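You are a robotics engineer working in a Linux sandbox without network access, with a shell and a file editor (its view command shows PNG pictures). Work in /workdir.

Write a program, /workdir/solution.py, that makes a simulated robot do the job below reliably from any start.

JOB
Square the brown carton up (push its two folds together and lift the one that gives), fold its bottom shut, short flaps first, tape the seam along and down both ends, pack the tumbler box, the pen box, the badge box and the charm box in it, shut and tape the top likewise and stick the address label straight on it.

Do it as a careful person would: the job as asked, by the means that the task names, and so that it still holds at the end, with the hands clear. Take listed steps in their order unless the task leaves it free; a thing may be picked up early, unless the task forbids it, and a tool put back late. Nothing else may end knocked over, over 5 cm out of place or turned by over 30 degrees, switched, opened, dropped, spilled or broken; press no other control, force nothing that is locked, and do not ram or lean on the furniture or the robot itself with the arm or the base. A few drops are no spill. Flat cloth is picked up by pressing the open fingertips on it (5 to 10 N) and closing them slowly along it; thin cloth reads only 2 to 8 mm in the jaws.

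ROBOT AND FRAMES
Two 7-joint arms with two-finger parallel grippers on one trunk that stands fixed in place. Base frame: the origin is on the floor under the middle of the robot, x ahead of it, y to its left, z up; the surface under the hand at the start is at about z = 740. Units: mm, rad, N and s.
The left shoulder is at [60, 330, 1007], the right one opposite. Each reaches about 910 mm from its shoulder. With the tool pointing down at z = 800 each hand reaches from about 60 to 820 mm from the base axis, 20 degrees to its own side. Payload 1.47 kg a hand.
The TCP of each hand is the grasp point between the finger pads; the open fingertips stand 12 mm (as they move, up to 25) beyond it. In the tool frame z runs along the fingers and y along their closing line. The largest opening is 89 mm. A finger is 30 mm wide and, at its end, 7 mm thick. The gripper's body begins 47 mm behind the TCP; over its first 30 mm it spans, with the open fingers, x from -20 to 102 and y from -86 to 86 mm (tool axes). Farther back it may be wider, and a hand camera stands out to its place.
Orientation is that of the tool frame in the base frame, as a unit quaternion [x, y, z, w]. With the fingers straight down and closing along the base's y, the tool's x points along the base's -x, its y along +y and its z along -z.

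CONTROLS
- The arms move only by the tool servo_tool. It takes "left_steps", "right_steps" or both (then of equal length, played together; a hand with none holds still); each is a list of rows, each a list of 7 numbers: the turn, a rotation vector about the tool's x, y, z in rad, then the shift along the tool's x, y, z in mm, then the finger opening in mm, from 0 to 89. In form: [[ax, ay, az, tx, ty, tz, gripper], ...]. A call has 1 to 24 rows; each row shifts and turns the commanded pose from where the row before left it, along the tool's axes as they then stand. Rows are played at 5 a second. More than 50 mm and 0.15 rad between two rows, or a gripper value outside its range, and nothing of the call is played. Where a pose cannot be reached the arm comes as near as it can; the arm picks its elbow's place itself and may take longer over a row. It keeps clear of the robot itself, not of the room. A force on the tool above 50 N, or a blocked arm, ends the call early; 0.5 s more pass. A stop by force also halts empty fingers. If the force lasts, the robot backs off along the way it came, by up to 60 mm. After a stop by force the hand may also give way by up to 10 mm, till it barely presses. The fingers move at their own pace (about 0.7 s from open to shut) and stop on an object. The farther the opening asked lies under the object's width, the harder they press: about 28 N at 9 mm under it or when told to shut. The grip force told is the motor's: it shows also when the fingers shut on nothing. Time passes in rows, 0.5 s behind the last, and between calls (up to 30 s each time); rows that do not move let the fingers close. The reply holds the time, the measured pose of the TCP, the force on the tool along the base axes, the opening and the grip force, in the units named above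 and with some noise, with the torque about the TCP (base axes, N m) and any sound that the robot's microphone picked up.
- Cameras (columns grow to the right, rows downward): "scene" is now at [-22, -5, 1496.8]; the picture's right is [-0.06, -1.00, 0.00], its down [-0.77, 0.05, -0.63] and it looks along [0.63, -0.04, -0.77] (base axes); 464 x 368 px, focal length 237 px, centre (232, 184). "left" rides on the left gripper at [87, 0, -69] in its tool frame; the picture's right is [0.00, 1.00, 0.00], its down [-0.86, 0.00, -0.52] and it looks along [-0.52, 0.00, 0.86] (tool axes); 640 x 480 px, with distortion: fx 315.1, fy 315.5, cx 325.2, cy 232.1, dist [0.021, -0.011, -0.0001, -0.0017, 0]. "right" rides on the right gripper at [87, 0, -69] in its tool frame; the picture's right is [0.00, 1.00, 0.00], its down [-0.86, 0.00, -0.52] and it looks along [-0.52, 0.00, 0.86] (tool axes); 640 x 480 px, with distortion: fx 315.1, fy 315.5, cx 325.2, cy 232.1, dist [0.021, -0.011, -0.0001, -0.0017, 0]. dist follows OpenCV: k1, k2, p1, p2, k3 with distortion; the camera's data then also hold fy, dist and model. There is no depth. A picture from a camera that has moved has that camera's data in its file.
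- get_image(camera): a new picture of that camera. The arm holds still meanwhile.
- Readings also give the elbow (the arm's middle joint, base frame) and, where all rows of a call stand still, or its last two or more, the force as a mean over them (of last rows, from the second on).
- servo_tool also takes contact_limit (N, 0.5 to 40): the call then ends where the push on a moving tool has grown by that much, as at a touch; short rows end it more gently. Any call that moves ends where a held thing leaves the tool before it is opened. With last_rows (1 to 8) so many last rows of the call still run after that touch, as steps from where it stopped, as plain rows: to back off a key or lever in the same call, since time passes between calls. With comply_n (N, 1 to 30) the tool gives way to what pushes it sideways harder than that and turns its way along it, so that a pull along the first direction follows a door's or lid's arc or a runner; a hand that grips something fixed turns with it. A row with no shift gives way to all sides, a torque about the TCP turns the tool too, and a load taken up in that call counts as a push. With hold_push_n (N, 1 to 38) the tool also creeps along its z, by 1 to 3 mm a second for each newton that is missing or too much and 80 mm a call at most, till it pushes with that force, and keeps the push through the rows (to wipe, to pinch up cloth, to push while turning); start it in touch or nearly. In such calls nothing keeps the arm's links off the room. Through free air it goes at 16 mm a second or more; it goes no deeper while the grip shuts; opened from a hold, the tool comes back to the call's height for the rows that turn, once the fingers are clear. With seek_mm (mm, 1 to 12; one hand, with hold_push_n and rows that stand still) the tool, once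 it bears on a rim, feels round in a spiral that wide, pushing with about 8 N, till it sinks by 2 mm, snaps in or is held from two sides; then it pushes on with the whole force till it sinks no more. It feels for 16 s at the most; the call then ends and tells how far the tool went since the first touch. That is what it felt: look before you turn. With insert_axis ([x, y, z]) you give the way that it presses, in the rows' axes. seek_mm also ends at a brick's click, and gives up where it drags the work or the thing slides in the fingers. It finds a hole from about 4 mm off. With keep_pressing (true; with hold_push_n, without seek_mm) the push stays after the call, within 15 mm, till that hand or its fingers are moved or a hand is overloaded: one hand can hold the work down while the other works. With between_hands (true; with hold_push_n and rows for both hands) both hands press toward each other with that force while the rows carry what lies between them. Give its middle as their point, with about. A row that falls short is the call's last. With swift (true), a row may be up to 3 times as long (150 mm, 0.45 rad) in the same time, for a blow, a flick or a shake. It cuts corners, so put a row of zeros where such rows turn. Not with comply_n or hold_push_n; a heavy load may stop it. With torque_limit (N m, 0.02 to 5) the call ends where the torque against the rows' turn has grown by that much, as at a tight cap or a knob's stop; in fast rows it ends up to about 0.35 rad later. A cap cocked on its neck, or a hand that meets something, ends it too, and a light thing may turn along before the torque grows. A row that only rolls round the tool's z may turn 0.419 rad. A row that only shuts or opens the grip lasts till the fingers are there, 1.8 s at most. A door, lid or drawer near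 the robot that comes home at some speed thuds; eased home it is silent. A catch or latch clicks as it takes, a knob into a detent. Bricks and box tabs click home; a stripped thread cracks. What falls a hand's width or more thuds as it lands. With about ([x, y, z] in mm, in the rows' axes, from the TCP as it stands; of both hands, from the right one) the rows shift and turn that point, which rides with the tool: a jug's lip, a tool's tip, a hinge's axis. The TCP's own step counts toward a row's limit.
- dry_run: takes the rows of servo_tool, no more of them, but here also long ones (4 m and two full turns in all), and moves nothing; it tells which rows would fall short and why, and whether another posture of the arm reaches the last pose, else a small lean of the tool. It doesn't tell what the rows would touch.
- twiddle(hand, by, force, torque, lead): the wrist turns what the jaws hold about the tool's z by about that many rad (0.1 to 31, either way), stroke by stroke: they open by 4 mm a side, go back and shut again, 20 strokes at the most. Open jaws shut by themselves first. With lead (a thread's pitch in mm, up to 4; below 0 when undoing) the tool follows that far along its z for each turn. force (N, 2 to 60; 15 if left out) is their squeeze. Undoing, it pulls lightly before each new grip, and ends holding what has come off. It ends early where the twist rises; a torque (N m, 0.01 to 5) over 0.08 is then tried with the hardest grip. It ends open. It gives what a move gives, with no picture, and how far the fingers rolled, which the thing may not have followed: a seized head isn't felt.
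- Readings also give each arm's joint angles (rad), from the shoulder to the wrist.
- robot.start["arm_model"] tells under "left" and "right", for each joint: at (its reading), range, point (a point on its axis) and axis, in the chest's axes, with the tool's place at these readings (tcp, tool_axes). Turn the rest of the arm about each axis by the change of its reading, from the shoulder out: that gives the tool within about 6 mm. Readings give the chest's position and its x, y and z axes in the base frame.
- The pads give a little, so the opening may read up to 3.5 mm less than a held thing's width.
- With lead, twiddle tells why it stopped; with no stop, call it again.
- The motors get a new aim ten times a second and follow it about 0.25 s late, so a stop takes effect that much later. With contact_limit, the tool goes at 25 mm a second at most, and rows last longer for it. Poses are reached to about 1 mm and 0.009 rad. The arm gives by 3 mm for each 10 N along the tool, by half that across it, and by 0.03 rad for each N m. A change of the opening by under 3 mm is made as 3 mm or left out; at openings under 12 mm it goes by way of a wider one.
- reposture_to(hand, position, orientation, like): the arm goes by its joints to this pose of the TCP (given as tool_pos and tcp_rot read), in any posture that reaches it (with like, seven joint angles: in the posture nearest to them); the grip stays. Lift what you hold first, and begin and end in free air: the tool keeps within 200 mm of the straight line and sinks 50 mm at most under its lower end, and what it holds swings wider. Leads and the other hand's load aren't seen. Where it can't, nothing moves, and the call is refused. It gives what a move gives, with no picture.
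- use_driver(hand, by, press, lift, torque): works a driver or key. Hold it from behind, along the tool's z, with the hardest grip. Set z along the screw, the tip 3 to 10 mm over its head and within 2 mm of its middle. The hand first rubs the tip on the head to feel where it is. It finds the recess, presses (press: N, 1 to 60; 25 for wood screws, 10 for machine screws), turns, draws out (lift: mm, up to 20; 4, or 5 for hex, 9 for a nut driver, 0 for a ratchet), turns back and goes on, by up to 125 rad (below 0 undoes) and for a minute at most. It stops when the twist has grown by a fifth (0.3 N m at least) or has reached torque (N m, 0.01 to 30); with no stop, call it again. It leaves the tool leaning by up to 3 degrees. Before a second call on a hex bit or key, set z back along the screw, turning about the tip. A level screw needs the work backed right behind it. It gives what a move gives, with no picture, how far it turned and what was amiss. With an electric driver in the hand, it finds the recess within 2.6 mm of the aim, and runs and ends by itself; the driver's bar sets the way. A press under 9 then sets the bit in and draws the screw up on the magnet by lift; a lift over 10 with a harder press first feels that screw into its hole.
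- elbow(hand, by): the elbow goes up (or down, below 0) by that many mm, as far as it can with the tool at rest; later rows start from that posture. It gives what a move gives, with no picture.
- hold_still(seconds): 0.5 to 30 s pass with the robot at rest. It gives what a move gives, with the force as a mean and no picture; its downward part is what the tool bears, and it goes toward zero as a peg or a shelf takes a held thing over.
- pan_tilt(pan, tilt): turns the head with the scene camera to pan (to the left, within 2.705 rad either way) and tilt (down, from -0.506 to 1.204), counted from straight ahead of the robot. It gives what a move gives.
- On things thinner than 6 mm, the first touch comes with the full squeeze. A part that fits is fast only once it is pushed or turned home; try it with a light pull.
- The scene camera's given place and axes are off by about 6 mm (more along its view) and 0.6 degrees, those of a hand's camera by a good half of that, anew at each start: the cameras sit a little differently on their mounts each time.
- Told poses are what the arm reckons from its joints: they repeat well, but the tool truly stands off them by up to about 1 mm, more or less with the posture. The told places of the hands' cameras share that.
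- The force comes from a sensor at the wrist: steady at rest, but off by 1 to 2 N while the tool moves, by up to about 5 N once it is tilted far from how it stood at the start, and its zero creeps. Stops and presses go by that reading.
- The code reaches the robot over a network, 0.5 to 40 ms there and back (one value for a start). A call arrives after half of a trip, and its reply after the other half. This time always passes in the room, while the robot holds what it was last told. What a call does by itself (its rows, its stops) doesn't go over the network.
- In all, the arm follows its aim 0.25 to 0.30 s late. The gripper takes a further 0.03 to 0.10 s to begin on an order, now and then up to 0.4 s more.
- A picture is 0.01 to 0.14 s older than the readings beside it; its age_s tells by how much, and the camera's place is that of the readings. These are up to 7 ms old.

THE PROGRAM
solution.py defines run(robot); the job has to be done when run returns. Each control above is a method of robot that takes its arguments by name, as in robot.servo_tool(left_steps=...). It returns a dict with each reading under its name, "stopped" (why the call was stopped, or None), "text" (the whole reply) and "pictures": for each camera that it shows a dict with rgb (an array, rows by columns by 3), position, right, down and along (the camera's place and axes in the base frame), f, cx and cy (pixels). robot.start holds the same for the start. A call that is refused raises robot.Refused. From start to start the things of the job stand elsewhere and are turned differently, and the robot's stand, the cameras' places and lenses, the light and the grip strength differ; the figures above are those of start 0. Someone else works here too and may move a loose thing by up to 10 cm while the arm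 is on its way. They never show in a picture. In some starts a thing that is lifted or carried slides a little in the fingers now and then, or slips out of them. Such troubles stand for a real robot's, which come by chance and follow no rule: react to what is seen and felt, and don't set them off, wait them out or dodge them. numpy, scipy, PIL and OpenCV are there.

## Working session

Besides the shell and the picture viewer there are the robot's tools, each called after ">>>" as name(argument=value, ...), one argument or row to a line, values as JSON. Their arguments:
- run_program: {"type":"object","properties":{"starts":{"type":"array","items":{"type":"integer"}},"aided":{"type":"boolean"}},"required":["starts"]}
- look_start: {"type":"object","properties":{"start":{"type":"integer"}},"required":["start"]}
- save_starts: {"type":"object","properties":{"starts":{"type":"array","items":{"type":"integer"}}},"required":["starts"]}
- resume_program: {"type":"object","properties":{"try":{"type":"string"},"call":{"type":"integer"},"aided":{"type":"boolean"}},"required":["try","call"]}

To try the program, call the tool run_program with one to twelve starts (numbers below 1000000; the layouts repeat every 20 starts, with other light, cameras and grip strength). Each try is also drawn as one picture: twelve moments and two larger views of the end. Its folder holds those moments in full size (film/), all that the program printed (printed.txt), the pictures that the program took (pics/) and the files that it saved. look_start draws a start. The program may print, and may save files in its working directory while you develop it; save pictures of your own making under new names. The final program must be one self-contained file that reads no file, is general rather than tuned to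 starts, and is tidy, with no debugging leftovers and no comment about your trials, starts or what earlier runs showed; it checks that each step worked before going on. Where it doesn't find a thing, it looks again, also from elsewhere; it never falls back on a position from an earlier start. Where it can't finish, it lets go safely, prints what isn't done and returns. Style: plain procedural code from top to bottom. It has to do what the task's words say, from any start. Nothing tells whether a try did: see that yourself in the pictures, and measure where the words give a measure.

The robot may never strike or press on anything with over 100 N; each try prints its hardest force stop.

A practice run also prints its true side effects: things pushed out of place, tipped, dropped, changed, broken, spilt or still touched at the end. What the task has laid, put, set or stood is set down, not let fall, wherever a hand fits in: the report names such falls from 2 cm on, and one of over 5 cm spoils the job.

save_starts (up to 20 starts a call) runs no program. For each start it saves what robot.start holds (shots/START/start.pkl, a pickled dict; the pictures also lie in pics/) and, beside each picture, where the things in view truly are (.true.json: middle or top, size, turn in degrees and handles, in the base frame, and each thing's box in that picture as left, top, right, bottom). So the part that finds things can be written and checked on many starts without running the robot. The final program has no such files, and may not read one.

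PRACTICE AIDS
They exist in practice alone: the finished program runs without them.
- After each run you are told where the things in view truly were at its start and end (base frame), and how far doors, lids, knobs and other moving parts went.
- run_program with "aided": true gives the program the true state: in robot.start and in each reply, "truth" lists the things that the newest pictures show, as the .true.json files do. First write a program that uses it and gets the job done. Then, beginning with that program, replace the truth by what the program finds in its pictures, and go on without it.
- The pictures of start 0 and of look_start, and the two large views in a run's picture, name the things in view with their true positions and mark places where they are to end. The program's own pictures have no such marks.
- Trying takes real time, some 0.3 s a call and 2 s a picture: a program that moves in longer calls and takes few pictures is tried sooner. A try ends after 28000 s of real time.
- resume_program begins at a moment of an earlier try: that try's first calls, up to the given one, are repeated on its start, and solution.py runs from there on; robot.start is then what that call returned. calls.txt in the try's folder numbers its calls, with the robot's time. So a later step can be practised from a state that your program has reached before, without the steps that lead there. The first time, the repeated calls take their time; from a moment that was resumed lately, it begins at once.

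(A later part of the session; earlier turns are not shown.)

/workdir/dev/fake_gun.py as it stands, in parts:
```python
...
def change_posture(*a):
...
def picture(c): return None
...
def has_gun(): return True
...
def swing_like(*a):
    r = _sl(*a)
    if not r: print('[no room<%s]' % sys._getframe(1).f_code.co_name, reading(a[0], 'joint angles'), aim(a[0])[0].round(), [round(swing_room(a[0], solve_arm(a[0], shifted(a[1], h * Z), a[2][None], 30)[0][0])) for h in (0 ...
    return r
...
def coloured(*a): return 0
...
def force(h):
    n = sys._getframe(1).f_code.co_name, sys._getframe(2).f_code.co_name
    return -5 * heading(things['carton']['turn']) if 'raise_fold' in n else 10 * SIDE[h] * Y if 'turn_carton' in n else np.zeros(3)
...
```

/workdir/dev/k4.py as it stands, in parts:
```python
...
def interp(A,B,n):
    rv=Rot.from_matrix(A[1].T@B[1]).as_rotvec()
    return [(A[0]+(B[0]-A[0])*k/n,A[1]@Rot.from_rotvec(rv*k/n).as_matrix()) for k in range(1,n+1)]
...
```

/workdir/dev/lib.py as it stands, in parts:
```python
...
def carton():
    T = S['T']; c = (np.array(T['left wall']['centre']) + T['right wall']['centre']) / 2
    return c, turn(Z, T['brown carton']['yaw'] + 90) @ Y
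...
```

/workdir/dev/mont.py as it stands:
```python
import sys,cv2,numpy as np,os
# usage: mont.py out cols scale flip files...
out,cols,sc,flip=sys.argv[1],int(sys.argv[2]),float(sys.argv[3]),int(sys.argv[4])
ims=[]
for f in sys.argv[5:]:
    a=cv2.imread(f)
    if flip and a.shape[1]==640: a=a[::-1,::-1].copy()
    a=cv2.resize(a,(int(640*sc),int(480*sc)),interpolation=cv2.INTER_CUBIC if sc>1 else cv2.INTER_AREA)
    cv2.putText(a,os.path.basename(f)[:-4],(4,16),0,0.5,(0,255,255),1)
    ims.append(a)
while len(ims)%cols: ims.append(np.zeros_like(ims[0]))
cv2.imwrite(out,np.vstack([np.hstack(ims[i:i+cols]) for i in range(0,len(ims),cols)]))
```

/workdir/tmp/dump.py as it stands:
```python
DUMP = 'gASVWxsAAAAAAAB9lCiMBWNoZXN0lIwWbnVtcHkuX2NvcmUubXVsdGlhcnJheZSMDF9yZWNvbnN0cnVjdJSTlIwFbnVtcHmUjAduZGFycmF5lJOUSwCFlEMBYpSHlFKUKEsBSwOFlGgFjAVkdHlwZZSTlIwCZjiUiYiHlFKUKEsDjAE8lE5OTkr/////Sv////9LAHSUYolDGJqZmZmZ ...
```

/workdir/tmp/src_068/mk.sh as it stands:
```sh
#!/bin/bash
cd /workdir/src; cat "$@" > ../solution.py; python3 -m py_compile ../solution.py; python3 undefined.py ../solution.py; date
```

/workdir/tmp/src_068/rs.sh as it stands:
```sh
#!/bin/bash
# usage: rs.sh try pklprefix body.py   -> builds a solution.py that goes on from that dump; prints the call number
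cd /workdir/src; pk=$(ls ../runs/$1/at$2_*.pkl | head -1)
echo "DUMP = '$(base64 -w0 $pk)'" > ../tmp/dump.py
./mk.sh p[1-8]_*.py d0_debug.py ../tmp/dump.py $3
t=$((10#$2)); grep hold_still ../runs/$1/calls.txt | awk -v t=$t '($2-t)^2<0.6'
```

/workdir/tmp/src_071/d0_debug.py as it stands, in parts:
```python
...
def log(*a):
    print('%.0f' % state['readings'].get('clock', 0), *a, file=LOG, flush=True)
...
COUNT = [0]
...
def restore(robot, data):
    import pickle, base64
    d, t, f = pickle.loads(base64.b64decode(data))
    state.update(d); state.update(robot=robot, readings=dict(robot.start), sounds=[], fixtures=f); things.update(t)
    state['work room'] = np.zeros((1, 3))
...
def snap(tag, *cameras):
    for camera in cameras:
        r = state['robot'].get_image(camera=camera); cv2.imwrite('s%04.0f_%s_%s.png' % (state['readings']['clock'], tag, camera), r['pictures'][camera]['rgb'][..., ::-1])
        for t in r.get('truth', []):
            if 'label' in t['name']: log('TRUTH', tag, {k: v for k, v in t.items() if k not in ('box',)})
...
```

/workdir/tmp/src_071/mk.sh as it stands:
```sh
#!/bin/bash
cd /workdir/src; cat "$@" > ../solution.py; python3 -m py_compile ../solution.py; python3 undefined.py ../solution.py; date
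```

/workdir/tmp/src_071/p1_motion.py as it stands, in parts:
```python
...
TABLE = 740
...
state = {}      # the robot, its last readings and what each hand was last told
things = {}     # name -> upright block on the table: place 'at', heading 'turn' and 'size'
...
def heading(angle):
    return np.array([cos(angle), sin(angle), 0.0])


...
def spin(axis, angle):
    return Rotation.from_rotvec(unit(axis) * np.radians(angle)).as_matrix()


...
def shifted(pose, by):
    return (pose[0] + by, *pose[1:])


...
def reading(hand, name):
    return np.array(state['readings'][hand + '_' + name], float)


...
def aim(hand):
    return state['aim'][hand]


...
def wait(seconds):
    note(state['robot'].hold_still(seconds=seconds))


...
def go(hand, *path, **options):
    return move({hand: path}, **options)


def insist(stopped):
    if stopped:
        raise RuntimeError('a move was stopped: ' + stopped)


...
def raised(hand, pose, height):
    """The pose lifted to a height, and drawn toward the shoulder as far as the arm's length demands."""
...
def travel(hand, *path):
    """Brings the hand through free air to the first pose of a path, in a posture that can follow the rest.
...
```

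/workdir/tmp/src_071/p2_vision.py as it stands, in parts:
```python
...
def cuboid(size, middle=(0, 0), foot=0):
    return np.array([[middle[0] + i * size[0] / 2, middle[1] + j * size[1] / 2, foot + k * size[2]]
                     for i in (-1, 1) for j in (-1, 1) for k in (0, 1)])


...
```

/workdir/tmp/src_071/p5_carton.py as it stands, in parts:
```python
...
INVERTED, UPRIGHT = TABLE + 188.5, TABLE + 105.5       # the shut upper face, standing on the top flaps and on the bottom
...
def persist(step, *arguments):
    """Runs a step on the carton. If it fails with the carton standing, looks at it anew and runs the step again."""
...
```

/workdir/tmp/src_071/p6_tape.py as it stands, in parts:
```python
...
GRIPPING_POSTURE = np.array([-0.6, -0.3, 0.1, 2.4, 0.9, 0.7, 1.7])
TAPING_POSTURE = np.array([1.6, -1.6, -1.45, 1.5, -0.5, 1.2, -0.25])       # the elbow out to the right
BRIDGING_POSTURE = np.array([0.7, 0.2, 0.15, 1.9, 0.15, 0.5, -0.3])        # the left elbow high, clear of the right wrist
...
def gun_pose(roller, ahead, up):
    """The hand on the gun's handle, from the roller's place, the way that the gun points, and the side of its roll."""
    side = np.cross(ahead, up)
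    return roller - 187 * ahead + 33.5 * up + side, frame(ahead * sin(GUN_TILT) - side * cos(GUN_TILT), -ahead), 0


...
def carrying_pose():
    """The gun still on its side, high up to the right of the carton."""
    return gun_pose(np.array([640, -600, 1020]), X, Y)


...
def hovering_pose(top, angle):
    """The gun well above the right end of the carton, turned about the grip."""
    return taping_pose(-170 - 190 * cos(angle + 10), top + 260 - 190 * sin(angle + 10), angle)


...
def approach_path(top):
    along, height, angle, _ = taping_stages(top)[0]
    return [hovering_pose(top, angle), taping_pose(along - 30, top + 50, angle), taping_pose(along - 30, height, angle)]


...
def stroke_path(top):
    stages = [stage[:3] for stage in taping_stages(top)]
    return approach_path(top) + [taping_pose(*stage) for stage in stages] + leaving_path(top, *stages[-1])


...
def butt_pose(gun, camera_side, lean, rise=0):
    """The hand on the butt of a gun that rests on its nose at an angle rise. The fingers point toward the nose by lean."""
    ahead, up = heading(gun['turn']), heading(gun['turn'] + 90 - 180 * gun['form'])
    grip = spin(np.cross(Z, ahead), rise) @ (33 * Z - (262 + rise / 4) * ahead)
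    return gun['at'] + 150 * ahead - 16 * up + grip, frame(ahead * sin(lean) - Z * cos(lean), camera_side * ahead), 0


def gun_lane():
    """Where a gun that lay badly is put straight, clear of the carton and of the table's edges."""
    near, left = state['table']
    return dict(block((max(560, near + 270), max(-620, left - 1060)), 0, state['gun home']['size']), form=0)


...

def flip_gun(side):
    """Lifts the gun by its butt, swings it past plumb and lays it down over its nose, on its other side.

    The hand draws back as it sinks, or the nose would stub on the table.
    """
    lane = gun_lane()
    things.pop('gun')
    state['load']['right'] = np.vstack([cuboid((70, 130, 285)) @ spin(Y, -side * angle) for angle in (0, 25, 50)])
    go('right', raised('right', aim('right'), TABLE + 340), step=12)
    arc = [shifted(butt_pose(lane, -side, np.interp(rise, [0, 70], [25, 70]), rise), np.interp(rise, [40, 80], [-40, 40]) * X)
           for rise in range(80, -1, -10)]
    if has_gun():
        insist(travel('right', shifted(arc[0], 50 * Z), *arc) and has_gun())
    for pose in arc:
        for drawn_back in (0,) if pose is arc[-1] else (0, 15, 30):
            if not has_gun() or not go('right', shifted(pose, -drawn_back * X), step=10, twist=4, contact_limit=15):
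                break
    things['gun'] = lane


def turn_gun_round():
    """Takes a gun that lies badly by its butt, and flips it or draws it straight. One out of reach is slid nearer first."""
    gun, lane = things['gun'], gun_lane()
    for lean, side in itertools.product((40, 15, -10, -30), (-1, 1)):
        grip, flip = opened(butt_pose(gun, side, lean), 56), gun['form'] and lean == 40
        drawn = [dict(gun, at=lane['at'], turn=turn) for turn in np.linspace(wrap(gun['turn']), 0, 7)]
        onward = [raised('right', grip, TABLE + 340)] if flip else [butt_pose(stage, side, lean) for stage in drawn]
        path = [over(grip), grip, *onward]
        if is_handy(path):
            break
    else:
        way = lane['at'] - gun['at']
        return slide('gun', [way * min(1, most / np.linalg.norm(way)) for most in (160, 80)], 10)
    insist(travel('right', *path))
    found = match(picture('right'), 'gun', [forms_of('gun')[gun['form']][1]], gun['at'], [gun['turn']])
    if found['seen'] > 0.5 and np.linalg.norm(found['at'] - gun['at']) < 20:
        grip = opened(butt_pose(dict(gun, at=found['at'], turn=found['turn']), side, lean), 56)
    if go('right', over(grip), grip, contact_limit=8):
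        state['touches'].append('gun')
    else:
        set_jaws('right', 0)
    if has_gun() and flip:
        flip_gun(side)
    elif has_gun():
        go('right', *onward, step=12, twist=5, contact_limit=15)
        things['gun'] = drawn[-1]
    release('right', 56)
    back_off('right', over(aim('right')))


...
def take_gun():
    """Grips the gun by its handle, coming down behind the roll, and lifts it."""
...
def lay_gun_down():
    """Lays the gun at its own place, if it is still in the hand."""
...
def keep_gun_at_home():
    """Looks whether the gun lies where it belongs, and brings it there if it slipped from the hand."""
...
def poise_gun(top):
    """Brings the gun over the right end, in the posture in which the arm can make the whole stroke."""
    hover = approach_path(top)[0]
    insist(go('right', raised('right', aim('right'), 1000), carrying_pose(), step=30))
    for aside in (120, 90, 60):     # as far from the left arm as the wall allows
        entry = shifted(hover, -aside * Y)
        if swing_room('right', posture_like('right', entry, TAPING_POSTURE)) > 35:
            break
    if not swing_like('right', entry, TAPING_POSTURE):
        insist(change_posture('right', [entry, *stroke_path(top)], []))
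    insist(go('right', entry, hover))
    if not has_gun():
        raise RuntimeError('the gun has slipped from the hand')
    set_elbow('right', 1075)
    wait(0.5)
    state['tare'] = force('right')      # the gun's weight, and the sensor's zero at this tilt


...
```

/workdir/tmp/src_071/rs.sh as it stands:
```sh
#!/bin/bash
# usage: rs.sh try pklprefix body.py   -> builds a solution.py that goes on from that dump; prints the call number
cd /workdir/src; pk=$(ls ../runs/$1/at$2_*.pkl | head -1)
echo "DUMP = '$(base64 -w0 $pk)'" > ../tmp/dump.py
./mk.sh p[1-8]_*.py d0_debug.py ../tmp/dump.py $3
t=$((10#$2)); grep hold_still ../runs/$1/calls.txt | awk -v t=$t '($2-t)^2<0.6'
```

```bash
cd /workdir; cat src/p5_carton.py
```

```text
# ---------------------------------------------------------------- squaring the carton up

STAND_TURN, WORK_TURN = 92, 120
INVERTED, UPRIGHT = TABLE + 188.5, TABLE + 105.5       # the shut upper face, standing on the top flaps and on the bottom


def fixed_things():
    return others('carton', *BOXES)


def erecting_pose(carton, hand, angle, squeeze, sink=0):
    """The left fingertips push the fold that stays down; the right ones lift the other fold, then pull its corner over."""
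    along = heading(carton['turn'])
    lean = np.clip(angle - 25, 0, 48) if hand == 'left' else np.clip((angle - 20) * 0.6, 0, 38)
    axes = frame(-Z * cos(lean) - along * sin(lean), heading(carton['turn'] - 90))
    inward = -SIDE[hand] * (along * cos(lean) - Z * sin(lean))
    fold = 208 - 170 * (1 - cos(min(angle, 90)))
    if hand == 'left':
        height = np.interp(angle, [10, 25], [-0.3, 2.4]) + 14 * sin(lean)
        bulge = (3.5 - max(0, height - 3.5) * cos(angle)) / sin(angle) if angle > 25 else 0
        return carton['at'] + (fold - squeeze + bulge) * along + height * Z - 7 * inward - 25 * axes[:, 2], axes, 0
    corner = (fold - 240 - 170 * cos(angle) - 3.5 * sin(angle) + squeeze) * along + (5 + 170 * sin(angle) - sink) * Z
    return carton['at'] + corner - 12 * inward - 15.5 * axes[:, 2], axes, 0


def erecting_path(carton, hand):
    path = [erecting_pose(carton, hand, angle, 0) for angle in (2, 30, 60, 90) + (110, 130) * (hand == 'right')]
    first = erecting_pose(carton, hand, 2, -10)
    return [shifted(first, 50 * Z), first] + path


def squeeze_pose(hand, place, turn, roll, pitch, half):
    """The open fingertips bear on an end wall, half from the place; roll is about the line between the hands."""
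    outward = SIDE[hand] * heading(turn)
    up = spin(heading(turn), roll) @ Z
    axes = frame(-outward * cos(pitch) - up * sin(pitch), up)
    return place + half * outward - 22.5 * axes[:, 2] + 12 * np.sign(pitch) * (up - axes[:, 0]), axes, 45


def squeezing_path(hand, stages):
    """A hand's whole way: from beside the carton, through the stages, and off it again."""
    first, last = (shifted(squeeze_pose(hand, *stage, 150), 15 * Z) for stage in (stages[0], stages[-1]))
    return [first, *[squeeze_pose(hand, *stage, 115) for stage in stages], last]


def air_place():
    return point(state['work place'] + [-35, 10, 0], TABLE + 215)


def standing_stages(place, turn):
    """A quarter turn that stands the lying tube on its top flaps; it is gripped 29.5 mm off its middle."""
    goal = point(state['work place'] + 29.5 * heading(STAND_TURN - 90) - 20 * X, TABLE + 136)
    return ([(point(place, TABLE + height), turn, -40, 25) for height in (118, 190)]
            + [(air_place(), STAND_TURN, roll, 25) for roll in (-40, -10, 20, 50)]
            + [(goal + height * Z, STAND_TURN, 50, 25) for height in (60, 0)])


def swivelling_stages(place, turn, grip=136):
    """Turns the standing carton to the heading in which both arms can work on it."""
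    pitch = 35 if stretch('right', squeeze_pose('right', point(place, TABLE + grip + 15), turn, 0, 35, 150)) < 700 else 55
    return [(point(at, TABLE + grip + height), toward, 0, pitch) for at, height, toward in (
        (place, 0, turn), (place, 30, turn), (state['work place'], 30, WORK_TURN), (state['work place'], 0, WORK_TURN))]


def flipping_stages(place, turn):
    """A half turn from the top flaps onto the taped bottom."""
    goal = point(state['work place'], TABLE + 73)
    return ([(point(place, TABLE + height), turn, 180, -35) for height in (116, 166)]
            + [(air_place(), 100, roll, np.interp(roll, [0, 40, 140, 180], [35, 20, -20, -35])) for roll in range(180, -1, -10)]
            + [(goal + height * Z, WORK_TURN, 0, 35) for height in (80, 0)])


def room_at_work_place():
    """Points that the carton and the hands take up low over the table at the work place."""
    place = state['work place']
    flip = flipping_stages(place, WORK_TURN)
    ends = [flip[0], flip[-1], standing_stages(place, WORK_TURN)[-1]]
    hands = swept([squeeze_pose(hand, *stage, half) for hand in HANDS for stage in ends for half in (115, 150)])
    return np.vstack([hands, points_of(block(place, WORK_TURN, (LENGTH + 20, WIDTH + 20, 187))),
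                      points_of(block(place - 20 * X, STAND_TURN, (LENGTH + 20, WIDTH + 20, 187))),
                      points_of(block(air_place(), 100, (LENGTH, 160, 30))) + 35 * Z])


def choose_work_place():
    costs = {}
    for x in range(470, 571, 10):
        for y in range(-260, -149, 10):
            state['work place'] = point((x, y), TABLE)
            room = gaps(room_at_work_place(), fixed_things()).min()
            too_far = stretch('right', squeeze_pose('right', point((x, y), INVERTED + 50), WORK_TURN, 0, 42, 150)) - 690
            costs[x, y] = np.hypot(x - 505, y + 230) + 10 * max(0, 25 - room, too_far, state['table'][0] + 125 - x)
    state['work place'] = point(min(costs, key=costs.get), TABLE)


def tube_of(carton):
    return carton['at'] - 95 * heading(carton['turn'])


def room_for_erecting(carton):
    grips = [squeeze_pose(hand, *standing_stages(tube_of(carton), carton['turn'])[0], half) for hand in HANDS for half in (115, 150)]
    return swept(filled_in(erecting_path(carton, 'left')) + filled_in(erecting_path(carton, 'right')) + grips)


def can_erect(carton, margin):
    stages = standing_stages(tube_of(carton), carton['turn'])
    return (gaps(room_for_erecting(carton), fixed_things()).min() > 3
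            and all(on_table(erecting_pose(carton, hand, 2, 0)[0], 20) and reachable(hand, erecting_path(carton, hand), margin)
                    and reachable(hand, squeezing_path(hand, stages), margin) for hand in HANDS))


def dragging_paths(way):
    """For each hand, the poses of fingertips that press on the flat carton all the way, as far apart as can be."""
    choices = {hand: [] for hand in HANDS}
    for hand in HANDS:
        for local in [np.array([a, b, 8]) for a in range(-180, 181, 60) for b in range(-110, 111, 55)]:
            places = [stage['at'] + spin(Z, stage['turn']) @ local for stage in way]
            side = unit(point(np.mean(places, axis=0) - shoulder(hand), 0))
            path = [tips_on(place, Z, frame(-Z + 0.45 * side, side), 0) for place in places]
            if (all(on_table(place, 25) and 320 < stretch(hand, pose) < 670 for place, pose in zip(places, path))
                    and clearance(path, fixed_things()) > 15):
                choices[hand].append(path)
    pairs = [(min(a[0][1] - b[0][1] for a, b in zip(left, right)), left, right) for left in choices['left'] for right in choices['right']]
    pairs = [pair for pair in pairs if pair[0] > 150]
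    best = max(pairs, key=lambda pair: np.linalg.norm(pair[1][0][0] - pair[2][0][0]), default=None)
    return best and dict(zip(HANDS, best[1:]))


def plan_drag(carton):
    """The shortest slide and turn to a place where the carton can be squared up, else a part of that turn.

    A place that still serves when the drag ends some degrees off goes first.
    """
    near = state['table'][0]
    turns = sorted({carton['turn'] + np.clip(wrap(turn - carton['turn']), -70, 70) for turn in (70, 75, 80, 90, 100, 110, 120)})
    goals = [block((x, y), turn, FLAT) for x in np.arange(near + 130, near + 280, 20) for y in range(-360, -139, 20) for turn in turns]
    goals.sort(key=lambda goal: np.linalg.norm(goal['at'] - carton['at']) + 2 * abs(goal['turn'] - carton['turn']))
    room = min(15, gaps(points_of(carton), fixed_things()).min() - 1)
    for (margin, errors), goal in itertools.product(((0.15, (8, -8, 0)), (0.1, (8, -8, 0)), (0.1, (3, -3)), (0.08, (0,))), goals):
        way = [block(carton['at'] + share * (goal['at'] - carton['at']), carton['turn'] + share * (goal['turn'] - carton['turn']), FLAT)
               for share in np.linspace(0, 1, 9)]
        if gaps(np.vstack([points_of(stage) for stage in way]), fixed_things()).min() < room:
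            continue
        paths = dragging_paths(way)
        if paths and (abs(goal['turn'] - 95) > 30 or all(can_erect(dict(goal, turn=goal['turn'] + error), margin) for error in errors)):
            return way, paths
    raise RuntimeError('the flat carton cannot be brought within reach of both hands')


def line_up_carton():
    """Clears the room for the work, and drags the flat carton round if it lies badly for the two hands."""
    for drags in range(6):
        carton = things['carton']
        if can_erect(carton, 0.08 if drags else 0.15):
            clear_work_room(np.vstack([room_at_work_place(), room_for_erecting(carton), points_of(carton)]))
            return
        way, paths = plan_drag(carton)
        clear_work_room(np.vstack([room_at_work_place(), room_for_erecting(way[-1]), *map(points_of, way)]))
        for hand in HANDS:
            insist(travel(hand, shifted(paths[hand][0], 30 * Z), *paths[hand]))
        for hand in HANDS:
            bear_down(hand, paths[hand][0], 13)
        move({hand: [shifted(pose, aim(hand)[0] - paths[hand][0][0]) for pose in paths[hand]] for hand in HANDS}, step=10)
        for hand in HANDS:
            back_off(hand, shifted(aim(hand), 100 * Z))
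        find_flat_carton()
    raise RuntimeError('the flat carton could not be lined up')


def lying_form(angle):
    """The tube on its long wall, with its short walls raised by that angle."""
    shift = -170 * cos(angle) * X
    bottom = cuboid((LENGTH, 272, 0)) - shift / 2
    return (LENGTH + abs(shift[0]), 272, WIDTH), [(np.vstack([bottom, bottom + shift + WIDTH * sin(angle) * Z]), 1)]


def raise_fold(carton):
    """Pushes the two folds together and lifts the right one; False if it did not come up."""
    def pose_of(hand, *stage):
        return erecting_pose(carton, hand, *stage)
    for hand in HANDS:
        insist(travel(hand, *erecting_path(carton, hand)))
    stopped = (both(pose_of, (2, -10), contact_limit=10)
               or both(pose_of, (2, 8), (2.5, 16), (3.5, 16), (5, 15), (7, 13), (10, 10), (14, 7), (20, 5), step=4))
    if not stopped and force('right') @ heading(carton['turn']) < -2.5:
        return not both(pose_of, *[(angle, 4 if angle < 70 else 3) for angle in range(30, 91, 10)], step=12)
    for hand in HANDS:
        away = 20 * SIDE[hand] * heading(carton['turn']) + 20 * (hand == 'left') * Z
        back_off(hand, shifted(aim(hand), away), shifted(aim(hand), away + 120 * Z))
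    return False


def square_up():
    for _ in range(4):
        line_up_carton()
        carton = things['carton']
        find_flat_carton()
        if np.linalg.norm(things['carton']['at'] - carton['at']) < 15:
            carton = things['carton']
            if raise_fold(carton):
                break
            review_boxes()
            find_flat_carton()
    else:
        raise RuntimeError('the carton did not open')
    along = heading(carton['turn'])
    things['carton'] = block(tube_of(carton), carton['turn'], (LENGTH, 272, WIDTH))
    go('right', erecting_pose(carton, 'right', 90, 3, 3))
    back_off('left', shifted(aim('left'), 10 * along + 25 * Z), shifted(aim('left'), 110 * along + 200 * Z))
    go('right', *[erecting_pose(carton, 'right', angle, 1, 3) for angle in (100, 110, 120, 129)], step=10)
    wait(15)       # the creases take a set while they are bent past square
    go('right', *[erecting_pose(carton, 'right', angle, -2, -2) for angle in range(120, 69, -10)], step=12)
    back_off('right', shifted(aim('right'), 60 * Z - 50 * along))
    state['carton forms'] = [lying_form(angle) for angle in (85, 50, 10)]
    view, (sizes, shapes) = find('carton'), zip(*state['carton forms'])
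    found = match(view, 'carton', shapes, things['carton']['at'], [carton['turn']])
    if found['shape']:
        raise RuntimeError('the carton did not stay square')
    things['carton'] = block(found['at'], found['turn'], sizes[0])


def persist(step, *arguments):
    """Runs a step on the carton. If it fails with the carton standing, looks at it anew and runs the step again."""
    for attempts_left in (2, 1, 0):
        try:
            return step(*arguments)
        except RuntimeError as trouble:
            if not attempts_left or state.get('carton held'):
                raise
            print('A step is tried again: %s.' % trouble)
        for hand in HANDS:
            back_off(hand, shifted(aim(hand), 100 * Z))
        find_carton()


def turn_carton(stages_from, form):
    """Squeezes the carton between both hands, carries it through the stages and sets it down."""
    def pose_of(hand, stage, half=115, height=0):
        return shifted(squeeze_pose(hand, *stage, half), height * Z)
    stages = stages_from(things['carton']['at'], things['carton']['turn'])
    for hand in HANDS:
        insist(travel(hand, *squeezing_path(hand, stages)))
    stopped = both(pose_of, (stages[0], 140)) or both(pose_of, (stages[0],), step=4)
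    if stopped or min(SIDE[hand] * force(hand) @ heading(stages[0][1]) for hand in HANDS) < 7:
        release_carton()
        raise RuntimeError('the hands found no hold on the carton')
    state['carton held'] = True
    insist(both(pose_of, *[(stage,) for stage in stages[1:-1]], (stages[-1], 115, 18), step=20, twist=5))
    both(pose_of, (stages[-1], 115, -4), step=2, contact_limit=4)
    release_carton()
    state['carton forms'] = [form]
    things['carton'] = block(*stages[-1][:2], form[0])


def release_carton():
    line = unit(point(aim('left')[0] - aim('right')[0], 0))
    for distance, step in ((14, 3), (22, 20)):
        move({hand: [shifted(aim(hand), distance * SIDE[hand] * line)] for hand in HANDS}, step=step)
    state['carton held'] = False


def find_carton():
    view = find('carton')
    things['carton']['turn'] = WORK_TURN + wrap(things['carton']['turn'] - WORK_TURN, 180)
    return view


def open_form(height, filling):
    """The carton with its upper flaps standing; what shows inside it, up to the height filling, does not count."""
    return (LENGTH, WIDTH, height), [(cuboid((LENGTH - 6, WIDTH - 6, height)), 1), (cuboid((LENGTH - 7, WIDTH - 7, filling)), 0)]


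def stand_carton():
    keep_work_room()
    persist(turn_carton, standing_stages, open_form(271, 0))
    things['carton']['at'] = state['work place'] - 20 * X
    persist(turn_carton, swivelling_stages, open_form(271, 0))
    find_carton()
    true_up_camera()


def flip_carton():
    keep_work_room()
    persist(turn_carton, flipping_stages, open_form(188, 60))
    find_carton()


# ---------------------------------------------------------------- folding the flaps

def pitched(outward, pitch):
    """Tool axes for a hand that comes from outward, pointing down by pitch, with its camera up."""
    return frame(-outward * cos(pitch) - Z * sin(pitch), Z * cos(pitch) - outward * sin(pitch))


def fold_short_flaps(top):
    """Both hands bend the short flaps past level and hold them there, so that they stay low."""
    def pose_of(hand, angle, gap=0):
        outward = SIDE[hand] * heading(things['carton']['turn'])
        along, normal = Z * cos(angle) - outward * sin(angle), outward * cos(angle) + Z * sin(angle)
        place = in_carton(121.7 * SIDE[hand], 0, top - 5.5) + 55 * along + (1.75 + gap) * normal
        return tips_on(place, normal, pitched(outward, np.interp(angle, [0, 90, 135], [42, 50, 62])), 50)
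    for hand in HANDS:
        insist(travel(hand, *[pose_of(hand, *stage) for stage in ((0, 25), (0,), (45,), (90,), (110,), (50,), (40, 100))]))
    stopped = both(pose_of, (0, 5)) or both(pose_of, *[(angle,) for angle in range(10, 91, 10)], step=12)
    down = not stopped and all(force(hand)[2] < 14 for hand in HANDS)
    if down:
        both(pose_of, (100,), (110,), step=5, contact_limit=8)
        wait(12)
    both(pose_of, *[(angle, 3) for angle in range(100, 49, -10)], step=12)
    both(pose_of, (40, 100))
    if not down:
        raise RuntimeError('the short flaps would not go down')


def edge_pose(hand, top, angle, lift=0):
    """The fingertips bear on the free edge of a long flap: the left ones on the near flap, the right ones on the far one."""
    along, across = heading(things['carton']['turn']), heading(things['carton']['turn'] - 90)
    place, lean = (100, -0.65) if hand == 'left' else (-40, 0.2)
    depth = np.interp(angle, [0, 3, 8, 20, 30, 45, 60, 90], [2.5, 5, 7, 7, 5, 3.2, 2.5, 2])
    edge = in_carton(place, -SIDE[hand] * (86.7 - 85 * sin(angle) + 1.75 * cos(angle)), top - 1.8 + 85 * cos(angle) + 1.75 * sin(angle))
    return tips_on(edge + (lift - depth) * Z, Z, frame(-Z + lean * along, across), 0)


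def fold_long_flaps(top):
    """While the right hand keeps the short flaps down, the left folds the near flap; then the right folds the far one."""
    angles = (0, 3, 8, 14, 20, 30, 45, 60, 75, 90)
    paths = {hand: [edge_pose(hand, top, 0, 15)] + [edge_pose(hand, top, angle) for angle in angles] for hand in HANDS}
    keep_down = [(in_carton(0, 35, top + height), frame(-Z, heading(things['carton']['turn'] - 90)), 89) for height in (125, 50, 1.5)]
    insist(travel('right', *keep_down, keep_down[0], *paths['right']))
    insist(travel('left', *paths['left']))
    insist(go('right', keep_down[1]) or go('right', keep_down[2], step=8))
    for hand in HANDS:
        insist(go(hand, *paths[hand], step=6))
        if force(hand)[2] > 15:
            raise RuntimeError('a long flap would not go down')
        if hand == 'left':
            back_off('right', opened(keep_down[0], 40), edge_pose('right', top, 0, 25))
        wait(5)
        back_off(hand, *[edge_pose(hand, top, angle, 6) for angle in (80, 65, 50, 40)], edge_pose(hand, top, 40, 70))


def folded_form(top, angle=52):
    """The carton with its short flaps in, and its long ones at that angle; folded ones spring half open again."""
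    height = top - TABLE
    flaps = [np.vstack([cuboid((240, 0, 0), (0, (87 - reach * sin(angle)) * side), height + reach * cos(angle)) for reach in (0, 85)])
             for side in (-1, 1)]
    return (LENGTH, WIDTH, height + 8 + 85 * cos(angle)), [(part, 1) for part in [cuboid((LENGTH, WIDTH, height - 2))] + flaps]


def fold_flaps(top):
    state['carton forms'].append(folded_form(top, 0))
    persist(fold_short_flaps, top)
    state['carton forms'] = [folded_form(top, 0), folded_form(top)]
    persist(fold_long_flaps, top)
    state['carton forms'] = [folded_form(top)]
    find_carton()


def centre_carton(top):
    """Brings the folded carton back to the work place if it has been pushed off it."""
    carton = things['carton']
    if np.linalg.norm(carton['at'] - state['work place']) > 20 or abs(carton['turn'] - WORK_TURN) > 5:
        persist(turn_carton, lambda *placing: swivelling_stages(*placing, 136 if top == INVERTED else 73), state['carton forms'][0])
        find_carton()
```

```bash
cd /workdir/src; python3 - <<'E'
s=open('p6_tape.py').read()
s=s.replace('''TAPING_POSTURE = np.array([1.6, -1.6, -1.45, 1.5, -0.5, 1.2, -0.25])       # the elbow out to the right''',
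'''TAPING_POSTURE = np.array([1.3, -1.05, -1.0, 2.2, -1.3, 0.8, 0.0])       # the elbow out to the right''')
s=s.replace('''    """The gun still on its side, high up to the right of the carton."""
    return gun_pose(np.array([640, -600, 1020]), X, Y)''','''    """The gun still on its side, high up to the right of the carton and well inside the table's edge."""
    return gun_pose(np.array([max(640, state['table'][0] + 370), -600, 1020]), X, Y)''')
old=s[s.index("    hover = approach_path(top)[0]\n    insist(go('right', raised("):s.index("    if not has_gun():\n        raise RuntimeError('the gun has slipped from the hand')")]
new='''    entry = hovering_pose(top, 60)
    insist(go('right', raised('right', aim('right'), 1000), carrying_pose(), step=30))
    if not swing_like('right', entry, TAPING_POSTURE):
        insist(change_posture('right', [entry, *stroke_path(top)], []))
    insist(go('right', entry, approach_path(top)[0]))
'''
s=s.replace(old,new)
open('p6_tape.py','w').write(s)
E
./mk.sh p[1-8]_*.py; cd ../dev; export OMP_NUM_THREADS=1; (timeout 500 python3 fake_gun.py 4 6 14 18 19 9 > ../tmp/f0.txt 2>&1 & timeout 500 python3 fake_gun.py 0 2 5 11 13 17 > ../tmp/f1.txt 2>&1; wait); cat ../tmp/f0.txt ../tmp/f1.txt | grep -v "sim \|labelled" | sed 's/swing_like<<genexpr><swing_like//' | cut -c1-200
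```

```text
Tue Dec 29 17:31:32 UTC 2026
4: Pl Pr Pl Pr Pl Pr Pr Pr Pl Pr Pr Pr 
 near 336 left 316 carton [ 500. -230.] home [ 562. -637.] 13
      roll x-near min 180 (k 11, z 1120) start 264 end 281; butt min 80; wall gap 409; zmax 1137
      roll x-near min 179 (k 8, z 1123) start 281 end 264; butt min 80; wall gap 409; zmax 1139
      roll x-near min 179 (k 11, z 1079) start 264 end 281; butt min 80; wall gap 409; zmax 1079
      roll x-near min 176 (k 8, z 1084) start 281 end 264; butt min 80; wall gap 409; zmax 1084
6: l:pen Pl Pl Pl Pl Pl Pr Pr Pr Pl Pr Pr Pr 
 near 392 left 472 carton [ 520. -230.] home [ 602. -497.] -12
      roll x-near min 146 (k 12, z 1174) start 264 end 245; butt min 80; wall gap 253; zmax 1180
      roll x-near min 155 (k 7, z 1154) start 245 end 264; butt min 80; wall gap 253; zmax 1160
      roll x-near min 148 (k 12, z 1131) start 264 end 245; butt min 80; wall gap 253; zmax 1131
      roll x-near min 154 (k 7, z 1112) start 245 end 264; butt min 80; wall gap 253; zmax 1112
14: Pl drag l:pen Pr Pl Pr Pl Pr Pr Pr Pl Pl Pr Pr Pr 
 near 404 left 388 carton [ 530. -190.] home [ 639. -568.] 11
      roll x-near min 157 (k 12, z 1146) start 264 end 243; butt min 80; wall gap 337; zmax 1153
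      roll x-near min 154 (k 7, z 1151) start 243 end 264; butt min 80; wall gap 337; zmax 1157
      roll x-near min 161 (k 12, z 1101) start 264 end 243; butt min 80; wall gap 337; zmax 1101
      roll x-near min 153 (k 7, z 1110) start 243 end 264; butt min 80; wall gap 337; zmax 1111
18: drag l:pen Pr Pl Pr Pl Pl Pl Pr Pr Pr Pl Pr Pr Pr 
 near 400 left 448 carton [ 520. -230.] home [ 682. -504.] 31
      roll x-near min 149 (k 12, z 1155) start 264 end 237; butt min 80; wall gap 277; zmax 1160
      roll x-near min 149 (k 7, z 1157) start 237 end 264; butt min 80; wall gap 277; zmax 1162
      roll x-near min 151 (k 12, z 1111) start 264 end 237; butt min 80; wall gap 277; zmax 1111
      roll x-near min 148 (k 7, z 1115) start 237 end 264; butt min 80; wall gap 277; zmax 1115
19: Pl Pr Pl Pr Pr Pr Pl Pr Pr Pr 
 near 388 left 376 carton [ 520. -220.] home [ 708. -627.] 36
      roll x-near min 159 (k 12, z 1146) start 264 end 249; butt min 80; wall gap 349; zmax 1152
      roll x-near min 158 (k 7, z 1150) start 249 end 264; butt min 80; wall gap 349; zmax 1156
      roll x-near min 161 (k 11, z 1101) start 264 end 249; butt min 80; wall gap 349; zmax 1101
      roll x-near min 157 (k 7, z 1108) start 249 end 264; butt min 80; wall gap 349; zmax 1108
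9: Pr Pl Pr Pl Pl Pr Pr Pr Pl Pl Pr Pr Pr 
 near 244 left 312 carton [ 500. -240.] home [ 570. -680.] 0
      roll x-near min 243 (k 10, z 1097) start 290 end 373; butt min 106; wall gap 413; zmax 1132
      roll x-near min 242 (k 9, z 1099) start 373 end 290; butt min 106; wall gap 413; zmax 1132
      roll x-near min 240 (k 10, z 1060) start 290 end 373; butt min 106; wall gap 413; zmax 1060
      roll x-near min 237 (k 9, z 1064) start 373 end 290; butt min 106; wall gap 413; zmax 1065
0: drag r:bad l:cha Pl Pl Pr Pr Pr Pl Pr Pr Pr Pl Pl Pr Pr Pr 
 near 244 left 372 carton [ 500. -230.] home [ 466. -575.] 12
      roll x-near min 243 (k 10, z 1095) start 290 end 373; butt min 106; wall gap 353; zmax 1132
      roll x-near min 242 (k 9, z 1096) start 373 end 290; butt min 106; wall gap 353; zmax 1132
      roll x-near min 240 (k 10, z 1058) start 290 end 373; butt min 106; wall gap 353; zmax 1059
      roll x-near min 237 (k 9, z 1061) start 373 end 290; butt min 106; wall gap 353; zmax 1063
2: Pl Pl Pr Pl Pl Pr Pr Pr Pl Pl Pr Pr Pr 
 near 200 left 424 carton [ 480. -230.] home [ 545. -504.] -3
      roll x-near min 277 (k 10, z 1089) start 334 end 397; butt min 150; wall gap 301; zmax 1132
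      roll x-near min 277 (k 9, z 1089) start 397 end 334; butt min 150; wall gap 301; zmax 1132
      roll x-near min 273 (k 10, z 1051) start 334 end 397; butt min 150; wall gap 301; zmax 1053
      roll x-near min 271 (k 9, z 1053) start 397 end 334; butt min 150; wall gap 301; zmax 1056
5: drag Pr Pr Pl Pl Pl Pr Pr Pr Pl Pl Pl Pr Pr Pr 
 near 200 left 460 carton [ 480. -180.] home [ 482. -451.] 35
      roll x-near min 283 (k 10, z 1072) start 334 end 397; butt min 150; wall gap 265; zmax 1132
      roll x-near min 279 (k 9, z 1076) start 397 end 334; butt min 150; wall gap 265; zmax 1132
      roll x-near min 280 (k 10, z 1035) start 334 end 397; butt min 150; wall gap 265; zmax 1049
      roll x-near min 271 (k 9, z 1040) start 397 end 334; butt min 150; wall gap 265; zmax 1049
11: drag Pl Pr Pl Pr Pl Pl Pr Pr Pr Pl Pl Pr Pr Pr 
 near 200 left 384 carton [ 470. -230.] home [ 431. -592.] 370
      roll x-near min 272 (k 10, z 1086) start 334 end 387; butt min 150; wall gap 341; zmax 1132
      roll x-near min 273 (k 9, z 1086) start 387 end 334; butt min 150; wall gap 341; zmax 1132
      roll x-near min 268 (k 10, z 1047) start 334 end 387; butt min 150; wall gap 341; zmax 1051
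      roll x-near min 266 (k 9, z 1050) start 387 end 334; butt min 150; wall gap 341; zmax 1053
13: l:tum r:pen Pl Pr Pr Pl Pr Pr Pr Pl Pl Pr Pr Pr 
 near 240 left 320 carton [ 500. -230.] home [ 570. -653.] 4
      roll x-near min 248 (k 10, z 1094) start 294 end 377; butt min 110; wall gap 405; zmax 1132
      roll x-near min 246 (k 9, z 1096) start 377 end 294; butt min 110; wall gap 405; zmax 1132
      roll x-near min 245 (k 10, z 1056) start 294 end 377; butt min 110; wall gap 405; zmax 1058
      roll x-near min 241 (k 9, z 1061) start 377 end 294; butt min 110; wall gap 405; zmax 1063
17: [change_posture<change_posture<travel: the left arm fell short] Pl Pl Pr Pr Pl Pr Pr Pr Pl Pl Pr Pr Pr 
 near 276 left 328 carton [ 500. -230.] home [ 507. -659.] -11
      roll x-near min 214 (k 10, z 1097) start 264 end 341; butt min 80; wall gap 397; zmax 1132
      roll x-near min 213 (k 9, z 1098) start 341 end 264; butt min 80; wall gap 397; zmax 1132
      roll x-near min 212 (k 10, z 1059) start 264 end 341; butt min 80; wall gap 397; zmax 1060
      roll x-near min 208 (k 9, z 1063) start 341 end 264; butt min 80; wall gap 397; zmax 1064
```

```bash
cd /workdir/src; python3 - <<'E'
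s=open('p6_tape.py').read()
old=s[s.index("def flip_gun(side):"):s.index("def turn_gun_round():")]
new='''def hanging_gun(side):
    """The room that a gun takes up which hangs by its butt, in tool axes."""
    return np.vstack([cuboid((70, 130, 285)) @ spin(Y, -side * angle) for angle in (0, 25, 50)])


def lay_hanging_gun(side):
    """Swings a gun that hangs by its butt past plumb and lays it down over its nose.

    The hand draws back as it sinks, or the nose would stub on the table.
    """
    lane = gun_lane()
    arc = [shifted(butt_pose(lane, -side, np.interp(rise, [0, 70], [25, 70]), rise), np.interp(rise, [40, 80], [-40, 40]) * X)
           for rise in range(80, -1, -10)]
    if has_gun():
        insist(travel('right', shifted(arc[0], 50 * Z), *arc) and has_gun())
    for pose in arc:
        for drawn_back in (0,) if pose is arc[-1] else (0, 15, 30):
            if not has_gun() or not go('right', shifted(pose, -drawn_back * X), step=10, twist=4, contact_limit=15):
                break
    things['gun'] = lane


def flip_gun(side):
    """Lifts the gun by its butt and lays it on its other side."""
    things.pop('gun')
    state['load']['right'] = hanging_gun(side)
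    go('right', raised('right', aim('right'), TABLE + 340), step=12)
    lay_hanging_gun(side)


'''
s=s.replace(old,new)
open('p6_tape.py','w').write(s)
E
cat > ../tmp/t_seat.py <<'E'
def run(robot):
    restore(robot, DUMP)
    top = INVERTED
    persist(bridge_flaps, top); things['carton']['size'][2] = top - TABLE
    real = resting_gun_pose
    def note_seat(tag):
        wait(0.5); v = picture('right')
        log('SEAT', tag, 'v%02d' % COUNT[0], 'share %.2f' % coloured(v, 'gun').mean(), 'T', reading('right', 'torque') * 10, 'F', force('right'), 'w', reading('right', 'width'))
        snap(tag, 'scene')
    for slide in (0, 25, 45):
        globals()['resting_gun_pose'] = lambda gun: shifted(real(gun), -slide * heading(gun['turn']))
        take_gun()
        note_seat('lifted%d' % slide)
        poise_gun(top)
        note_seat('hover%d' % slide)
        go('right', shifted(hovering_pose(top, 60), slide * Z))
        note_seat('back%d' % slide)
        lay_gun_down()
        globals()['resting_gun_pose'] = real
        keep_gun_at_home()
E
./rs.sh 069_start230 0295 ../tmp/t_seat.py
```

```text
undefined Spy line 2089
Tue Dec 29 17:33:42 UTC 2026
124 295.3 s hold_still
```

>>> resume_program(
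  try="069_start230",
  call=124,
  aided=true,
)

```text
start 230: the program ran to its end; ended at 501 s after 122 calls; force stops 0; side effects: oc carton back bottom is still touched; oc carton front bottom is still touched; picture: runs/077_start230/film.png
truly, at the start (base frame, mm): brown carton middle [500.0, -134.0, 742.0], turned -100.0 degrees; tumbler box middle [619.0, 163.0, 768.0], turned -74.0 degrees; brown carton inside top [456.0, -126.0, 828.0], turned -100.0 degrees; pen box middle [493.0, 39.0, 752.0], turned 174.0 degrees; badge box middle [476.0, 167.0, 755.0], turned 29.0 degrees; charm box middle [406.0, 255.0, 752.0], turned 162.0 degrees; address label middle [740.0, 105.0, 830.0], turned -107.0 degrees; brown carton front bottom flap middle [407.0, -118.0, 742.0], turned to 0.0 degrees (shut 90.0, open 0.0); brown carton left bottom flap middle [417.0, -84.0, 749.0], turned to 0.0 degrees (shut 90.0, open 0.0); brown carton back bottom flap middle [378.0, -285.0, 752.0], turned to 0.0 degrees (shut 90.0, open 0.0); brown carton left wall middle [505.0, -99.0, 749.0], turned to 2.0 degrees (shut 90.0, open 0.0); brown carton back wall middle [471.0, -301.0, 752.0], turned to 178.0 degrees (shut 90.0, open 0.0); brown carton left top flap middle [594.0, -114.0, 749.0], turned to 0.0 degrees (shut 90.0, open 0.0); label block middle [740.0, 105.0, 785.0], turned -107.0 degrees; brown carton front top flap middle [592.0, -150.0, 742.0], turned to 0.0 degrees (shut 90.0, open 0.0); brown carton back top flap middle [563.0, -317.0, 752.0], turned to 0.0 degrees (shut 90.0, open 0.0)
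truly, at the end (base frame, mm): brown carton middle [433.0, -283.0, 876.0], turned -61.0 degrees; tumbler box middle [619.0, 163.0, 768.0], turned -74.0 degrees; brown carton inside top [509.0, -241.0, 921.0], turned -61.0 degrees; pen box middle [395.0, 119.0, 752.0], turned 120.0 degrees; badge box middle [476.0, 167.0, 755.0], turned 29.0 degrees; charm box middle [406.0, 255.0, 752.0], turned 162.0 degrees; address label middle [740.0, 105.0, 830.0], turned -107.0 degrees; brown carton left bottom flap middle [471.0, -173.0, 923.0], turned to 90.0 degrees (shut 90.0, open 0.0); brown carton left wall middle [450.0, -135.0, 876.0], turned to 89.6 degrees (shut 90.0, open 0.0); brown carton front bottom flap middle [470.0, -262.0, 927.0], turned to 90.3 degrees (shut 90.0, open 0.0); brown carton back bottom flap middle [547.0, -221.0, 927.0], turned to 90.3 degrees (shut 90.0, open 0.0); brown carton right bottom flap middle [547.0, -310.0, 923.0], turned to 90.0 degrees (shut 90.0, open 0.0); brown carton left top flap middle [450.0, -135.0, 786.0], turned to -0.0 degrees (shut 90.0, open 0.0); brown carton front top flap middle [433.0, -283.0, 783.0], turned to 0.5 degrees (shut 90.0, open 0.0); brown carton back top flap middle [584.0, -201.0, 783.0], turned to 1.5 degrees (shut 90.0, open 0.0); brown carton right wall middle [568.0, -348.0, 876.0], turned to 89.6 degrees (shut 90.0, open 0.0)
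truly, parts that move: brown carton front bottom flap turns from 90 (shut) to 0 (open) degrees: 0 at the start, 0 to 90.3 on the way, 90.3 at the end; brown carton left bottom flap turns from 90 (shut) to 0 (open) degrees: 0 at the start, 0 to 107 on the way, 90 at the end; brown carton back bottom flap turns from 90 (shut) to 0 (open) degrees: 0 at the start, 0 to 90.3 on the way, 90.3 at the end; brown carton left wall turns from 90 (shut) to 0 (open) degrees: 2 at the start, 2 to 130.8 on the way, 89.6 at the end; brown carton back wall turns from 90 (shut) to 0 (open) degrees: 178 at the start, 49.2 to 178 on the way, 90.4 at the end; brown carton left top flap turns from 90 (shut) to 0 (open) degrees: 0 at the start, 0 to 0 on the way, -0 at the end; brown carton front top flap turns from 90 (shut) to 0 (open) degrees: 0 at the start, -0.2 to 1.1 on the way, 0.5 at the end; brown carton back top flap turns from 90 (shut) to 0 (open) degrees: 0 at the start, 0 to 2.4 on the way, 1.5 at the end
```

```bash
cd /workdir; grep "SEAT\|SWING\|ELBOW\|STOP\|RAISED\|SPOT" runs/077_start230/log.txt | cut -c1-170; cd runs/077_start230; python3 ../../dev/mont.py ../../tmp/m.png 6 0.4 0 $(for v in $(grep SEAT log.txt | awk '{print $4}'); do echo $v.png; done | paste -d' ' - <(ls s*_scene.png))
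```

```text
302 SWING left [ 0.3 -1.2 -0.6  2.7 -0.6  1.2 -1.1] [ 0.7  0.2  0.1  1.8  0.1  0.6 -0.3] True
305 ELBOW left [ 137.9  249.1 1281.9] [ 137.9  247.9 1281.8] [0.74, 0.21, 0.13, 1.78, 0.12, 0.64, -0.27]
317 SPOT v01 gun [ 585.3 -533. ] 21.4 form 0 clear 
322 SWING right [ 0.4 -0.2 -0.7  2.2 -0.2  0.7  0.2] [-0.7 -0.3  0.1  2.4  0.9  0.5  1.9] True
333 SEAT lifted0 v03 share 0.09 T [-2.6  2.4 -0.4] F [-0.5  0.3 -3.4] w 21.9
340 SWING right [-0.6 -0.3  0.   2.4  0.9  0.5  1.9] [ 1.2 -0.9 -1.   2.2 -1.1  0.7 -0.1] True
345 ELBOW right [ 102.1 -598.2 1130.1] [ 128.8 -612.1 1075. ] [1.65, -1.42, -1.08, 1.71, -0.53, 1.2, 0.28]
347 SEAT hover0 v04 share 0.10 T [-3.2 -0.9 -1.1] F [-0.8  0.3 -3.2] w 21.9
351 SEAT back0 v05 share 0.13 T [1.6 1.1 0. ] F [-0.3  0.1 -3.8] w 21.9
356 SWING right [ 1.4 -1.1 -1.   2.1 -1.3  1.  -0. ] [-0.7 -0.3  0.1  2.4  0.9  0.5  1.9] True
368 lower<lay_gun_down r [ 554 -558  772] F[-0.2  0.2 -2.2] w21.9 g28  STOP stopped in row 13 (right hand): the force on the tool changed by as much as was asked; the com
378 SPOT v06 gun [ 594.3 -527.5] 22.1 form 0 clear 
381 SPOT v07 gun [ 594.2 -527.5] 21.9 form 0 clear 
387 SWING right [-0.4 -0.1  0.1  2.2  0.   0.7 -0. ] [-0.7 -0.3  0.1  2.4  0.9  0.5  1.9] True
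397 SEAT lifted25 v09 share 0.19 T [-3.   3.1 -0.4] F [-0.4  0.4 -3.7] w 21.9
404 SWING right [-0.6 -0.3  0.   2.4  0.9  0.5  1.9] [ 1.2 -0.9 -1.   2.2 -1.1  0.7 -0.1] True
409 ELBOW right [ 102.  -597.  1131.1] [ 130.  -611.  1075.1] [1.66, -1.42, -1.08, 1.7, -0.52, 1.21, 0.28]
411 SEAT hover25 v10 share 0.18 T [-3.8 -1.2 -1.2] F [-0.8  0.4 -3.4] w 21.9
415 SEAT back25 v11 share 0.19 T [ 1.7  1.5 -0.2] F [-0.4  0.2 -3.8] w 21.9
420 SWING right [ 1.4 -1.1 -0.9  2.1 -1.3  1.  -0.1] [-0.7 -0.3  0.1  2.4  0.9  0.5  1.9] True
430 lower<lay_gun_down r [ 530 -567  776] F[-0.8  0.4 -2.3] w21.9 g28  STOP stopped in row 9 (right hand): the force on the tool changed by as much as was asked; the comm
438 SPOT v12 gun [ 592.6 -529. ] 22.7 form 0 clear 
442 SPOT v13 gun [ 591.9 -529.1] 22.7 form 0 clear 
447 SWING right [-0.4 -0.1  0.1  2.2  0.   0.7  0. ] [-0.7 -0.3  0.1  2.4  0.9  0.5  1.9] True
457 SEAT lifted45 v15 share 0.10 T [-3.4  3.5 -0.6] F [-0.6  0.4 -3.8] w 21.9
465 SWING right [-0.6 -0.3  0.   2.4  0.9  0.5  1.9] [ 1.2 -0.9 -1.   2.2 -1.1  0.7 -0.1] True
469 ELBOW right [ 102.1 -597.9 1128.9] [ 129.  -610.9 1077.1] [1.65, -1.42, -1.08, 1.71, -0.52, 1.2, 0.28]
471 SEAT hover45 v16 share 0.10 T [-3.9 -1.7 -1.1] F [-0.8  0.3 -3.7] w 21.9
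475 SEAT back45 v17 share 0.10 T [ 2.2  1.3 -0.1] F [-0.4  0.1 -4.1] w 21.9
481 SWING right [ 1.4 -1.  -0.9  2.  -1.3  1.  -0.1] [-0.7 -0.3  0.1  2.4  0.9  0.5  1.9] True
491 lower<lay_gun_down r [ 512 -574  774] F[-0.1  0.3 -1.5] w21.9 g28  STOP stopped in row 11 (right hand): the force on the tool changed by as much as was asked; the com
500 SPOT v18 gun [ 591.4 -527.8] 21.9 form 0 clear 
```

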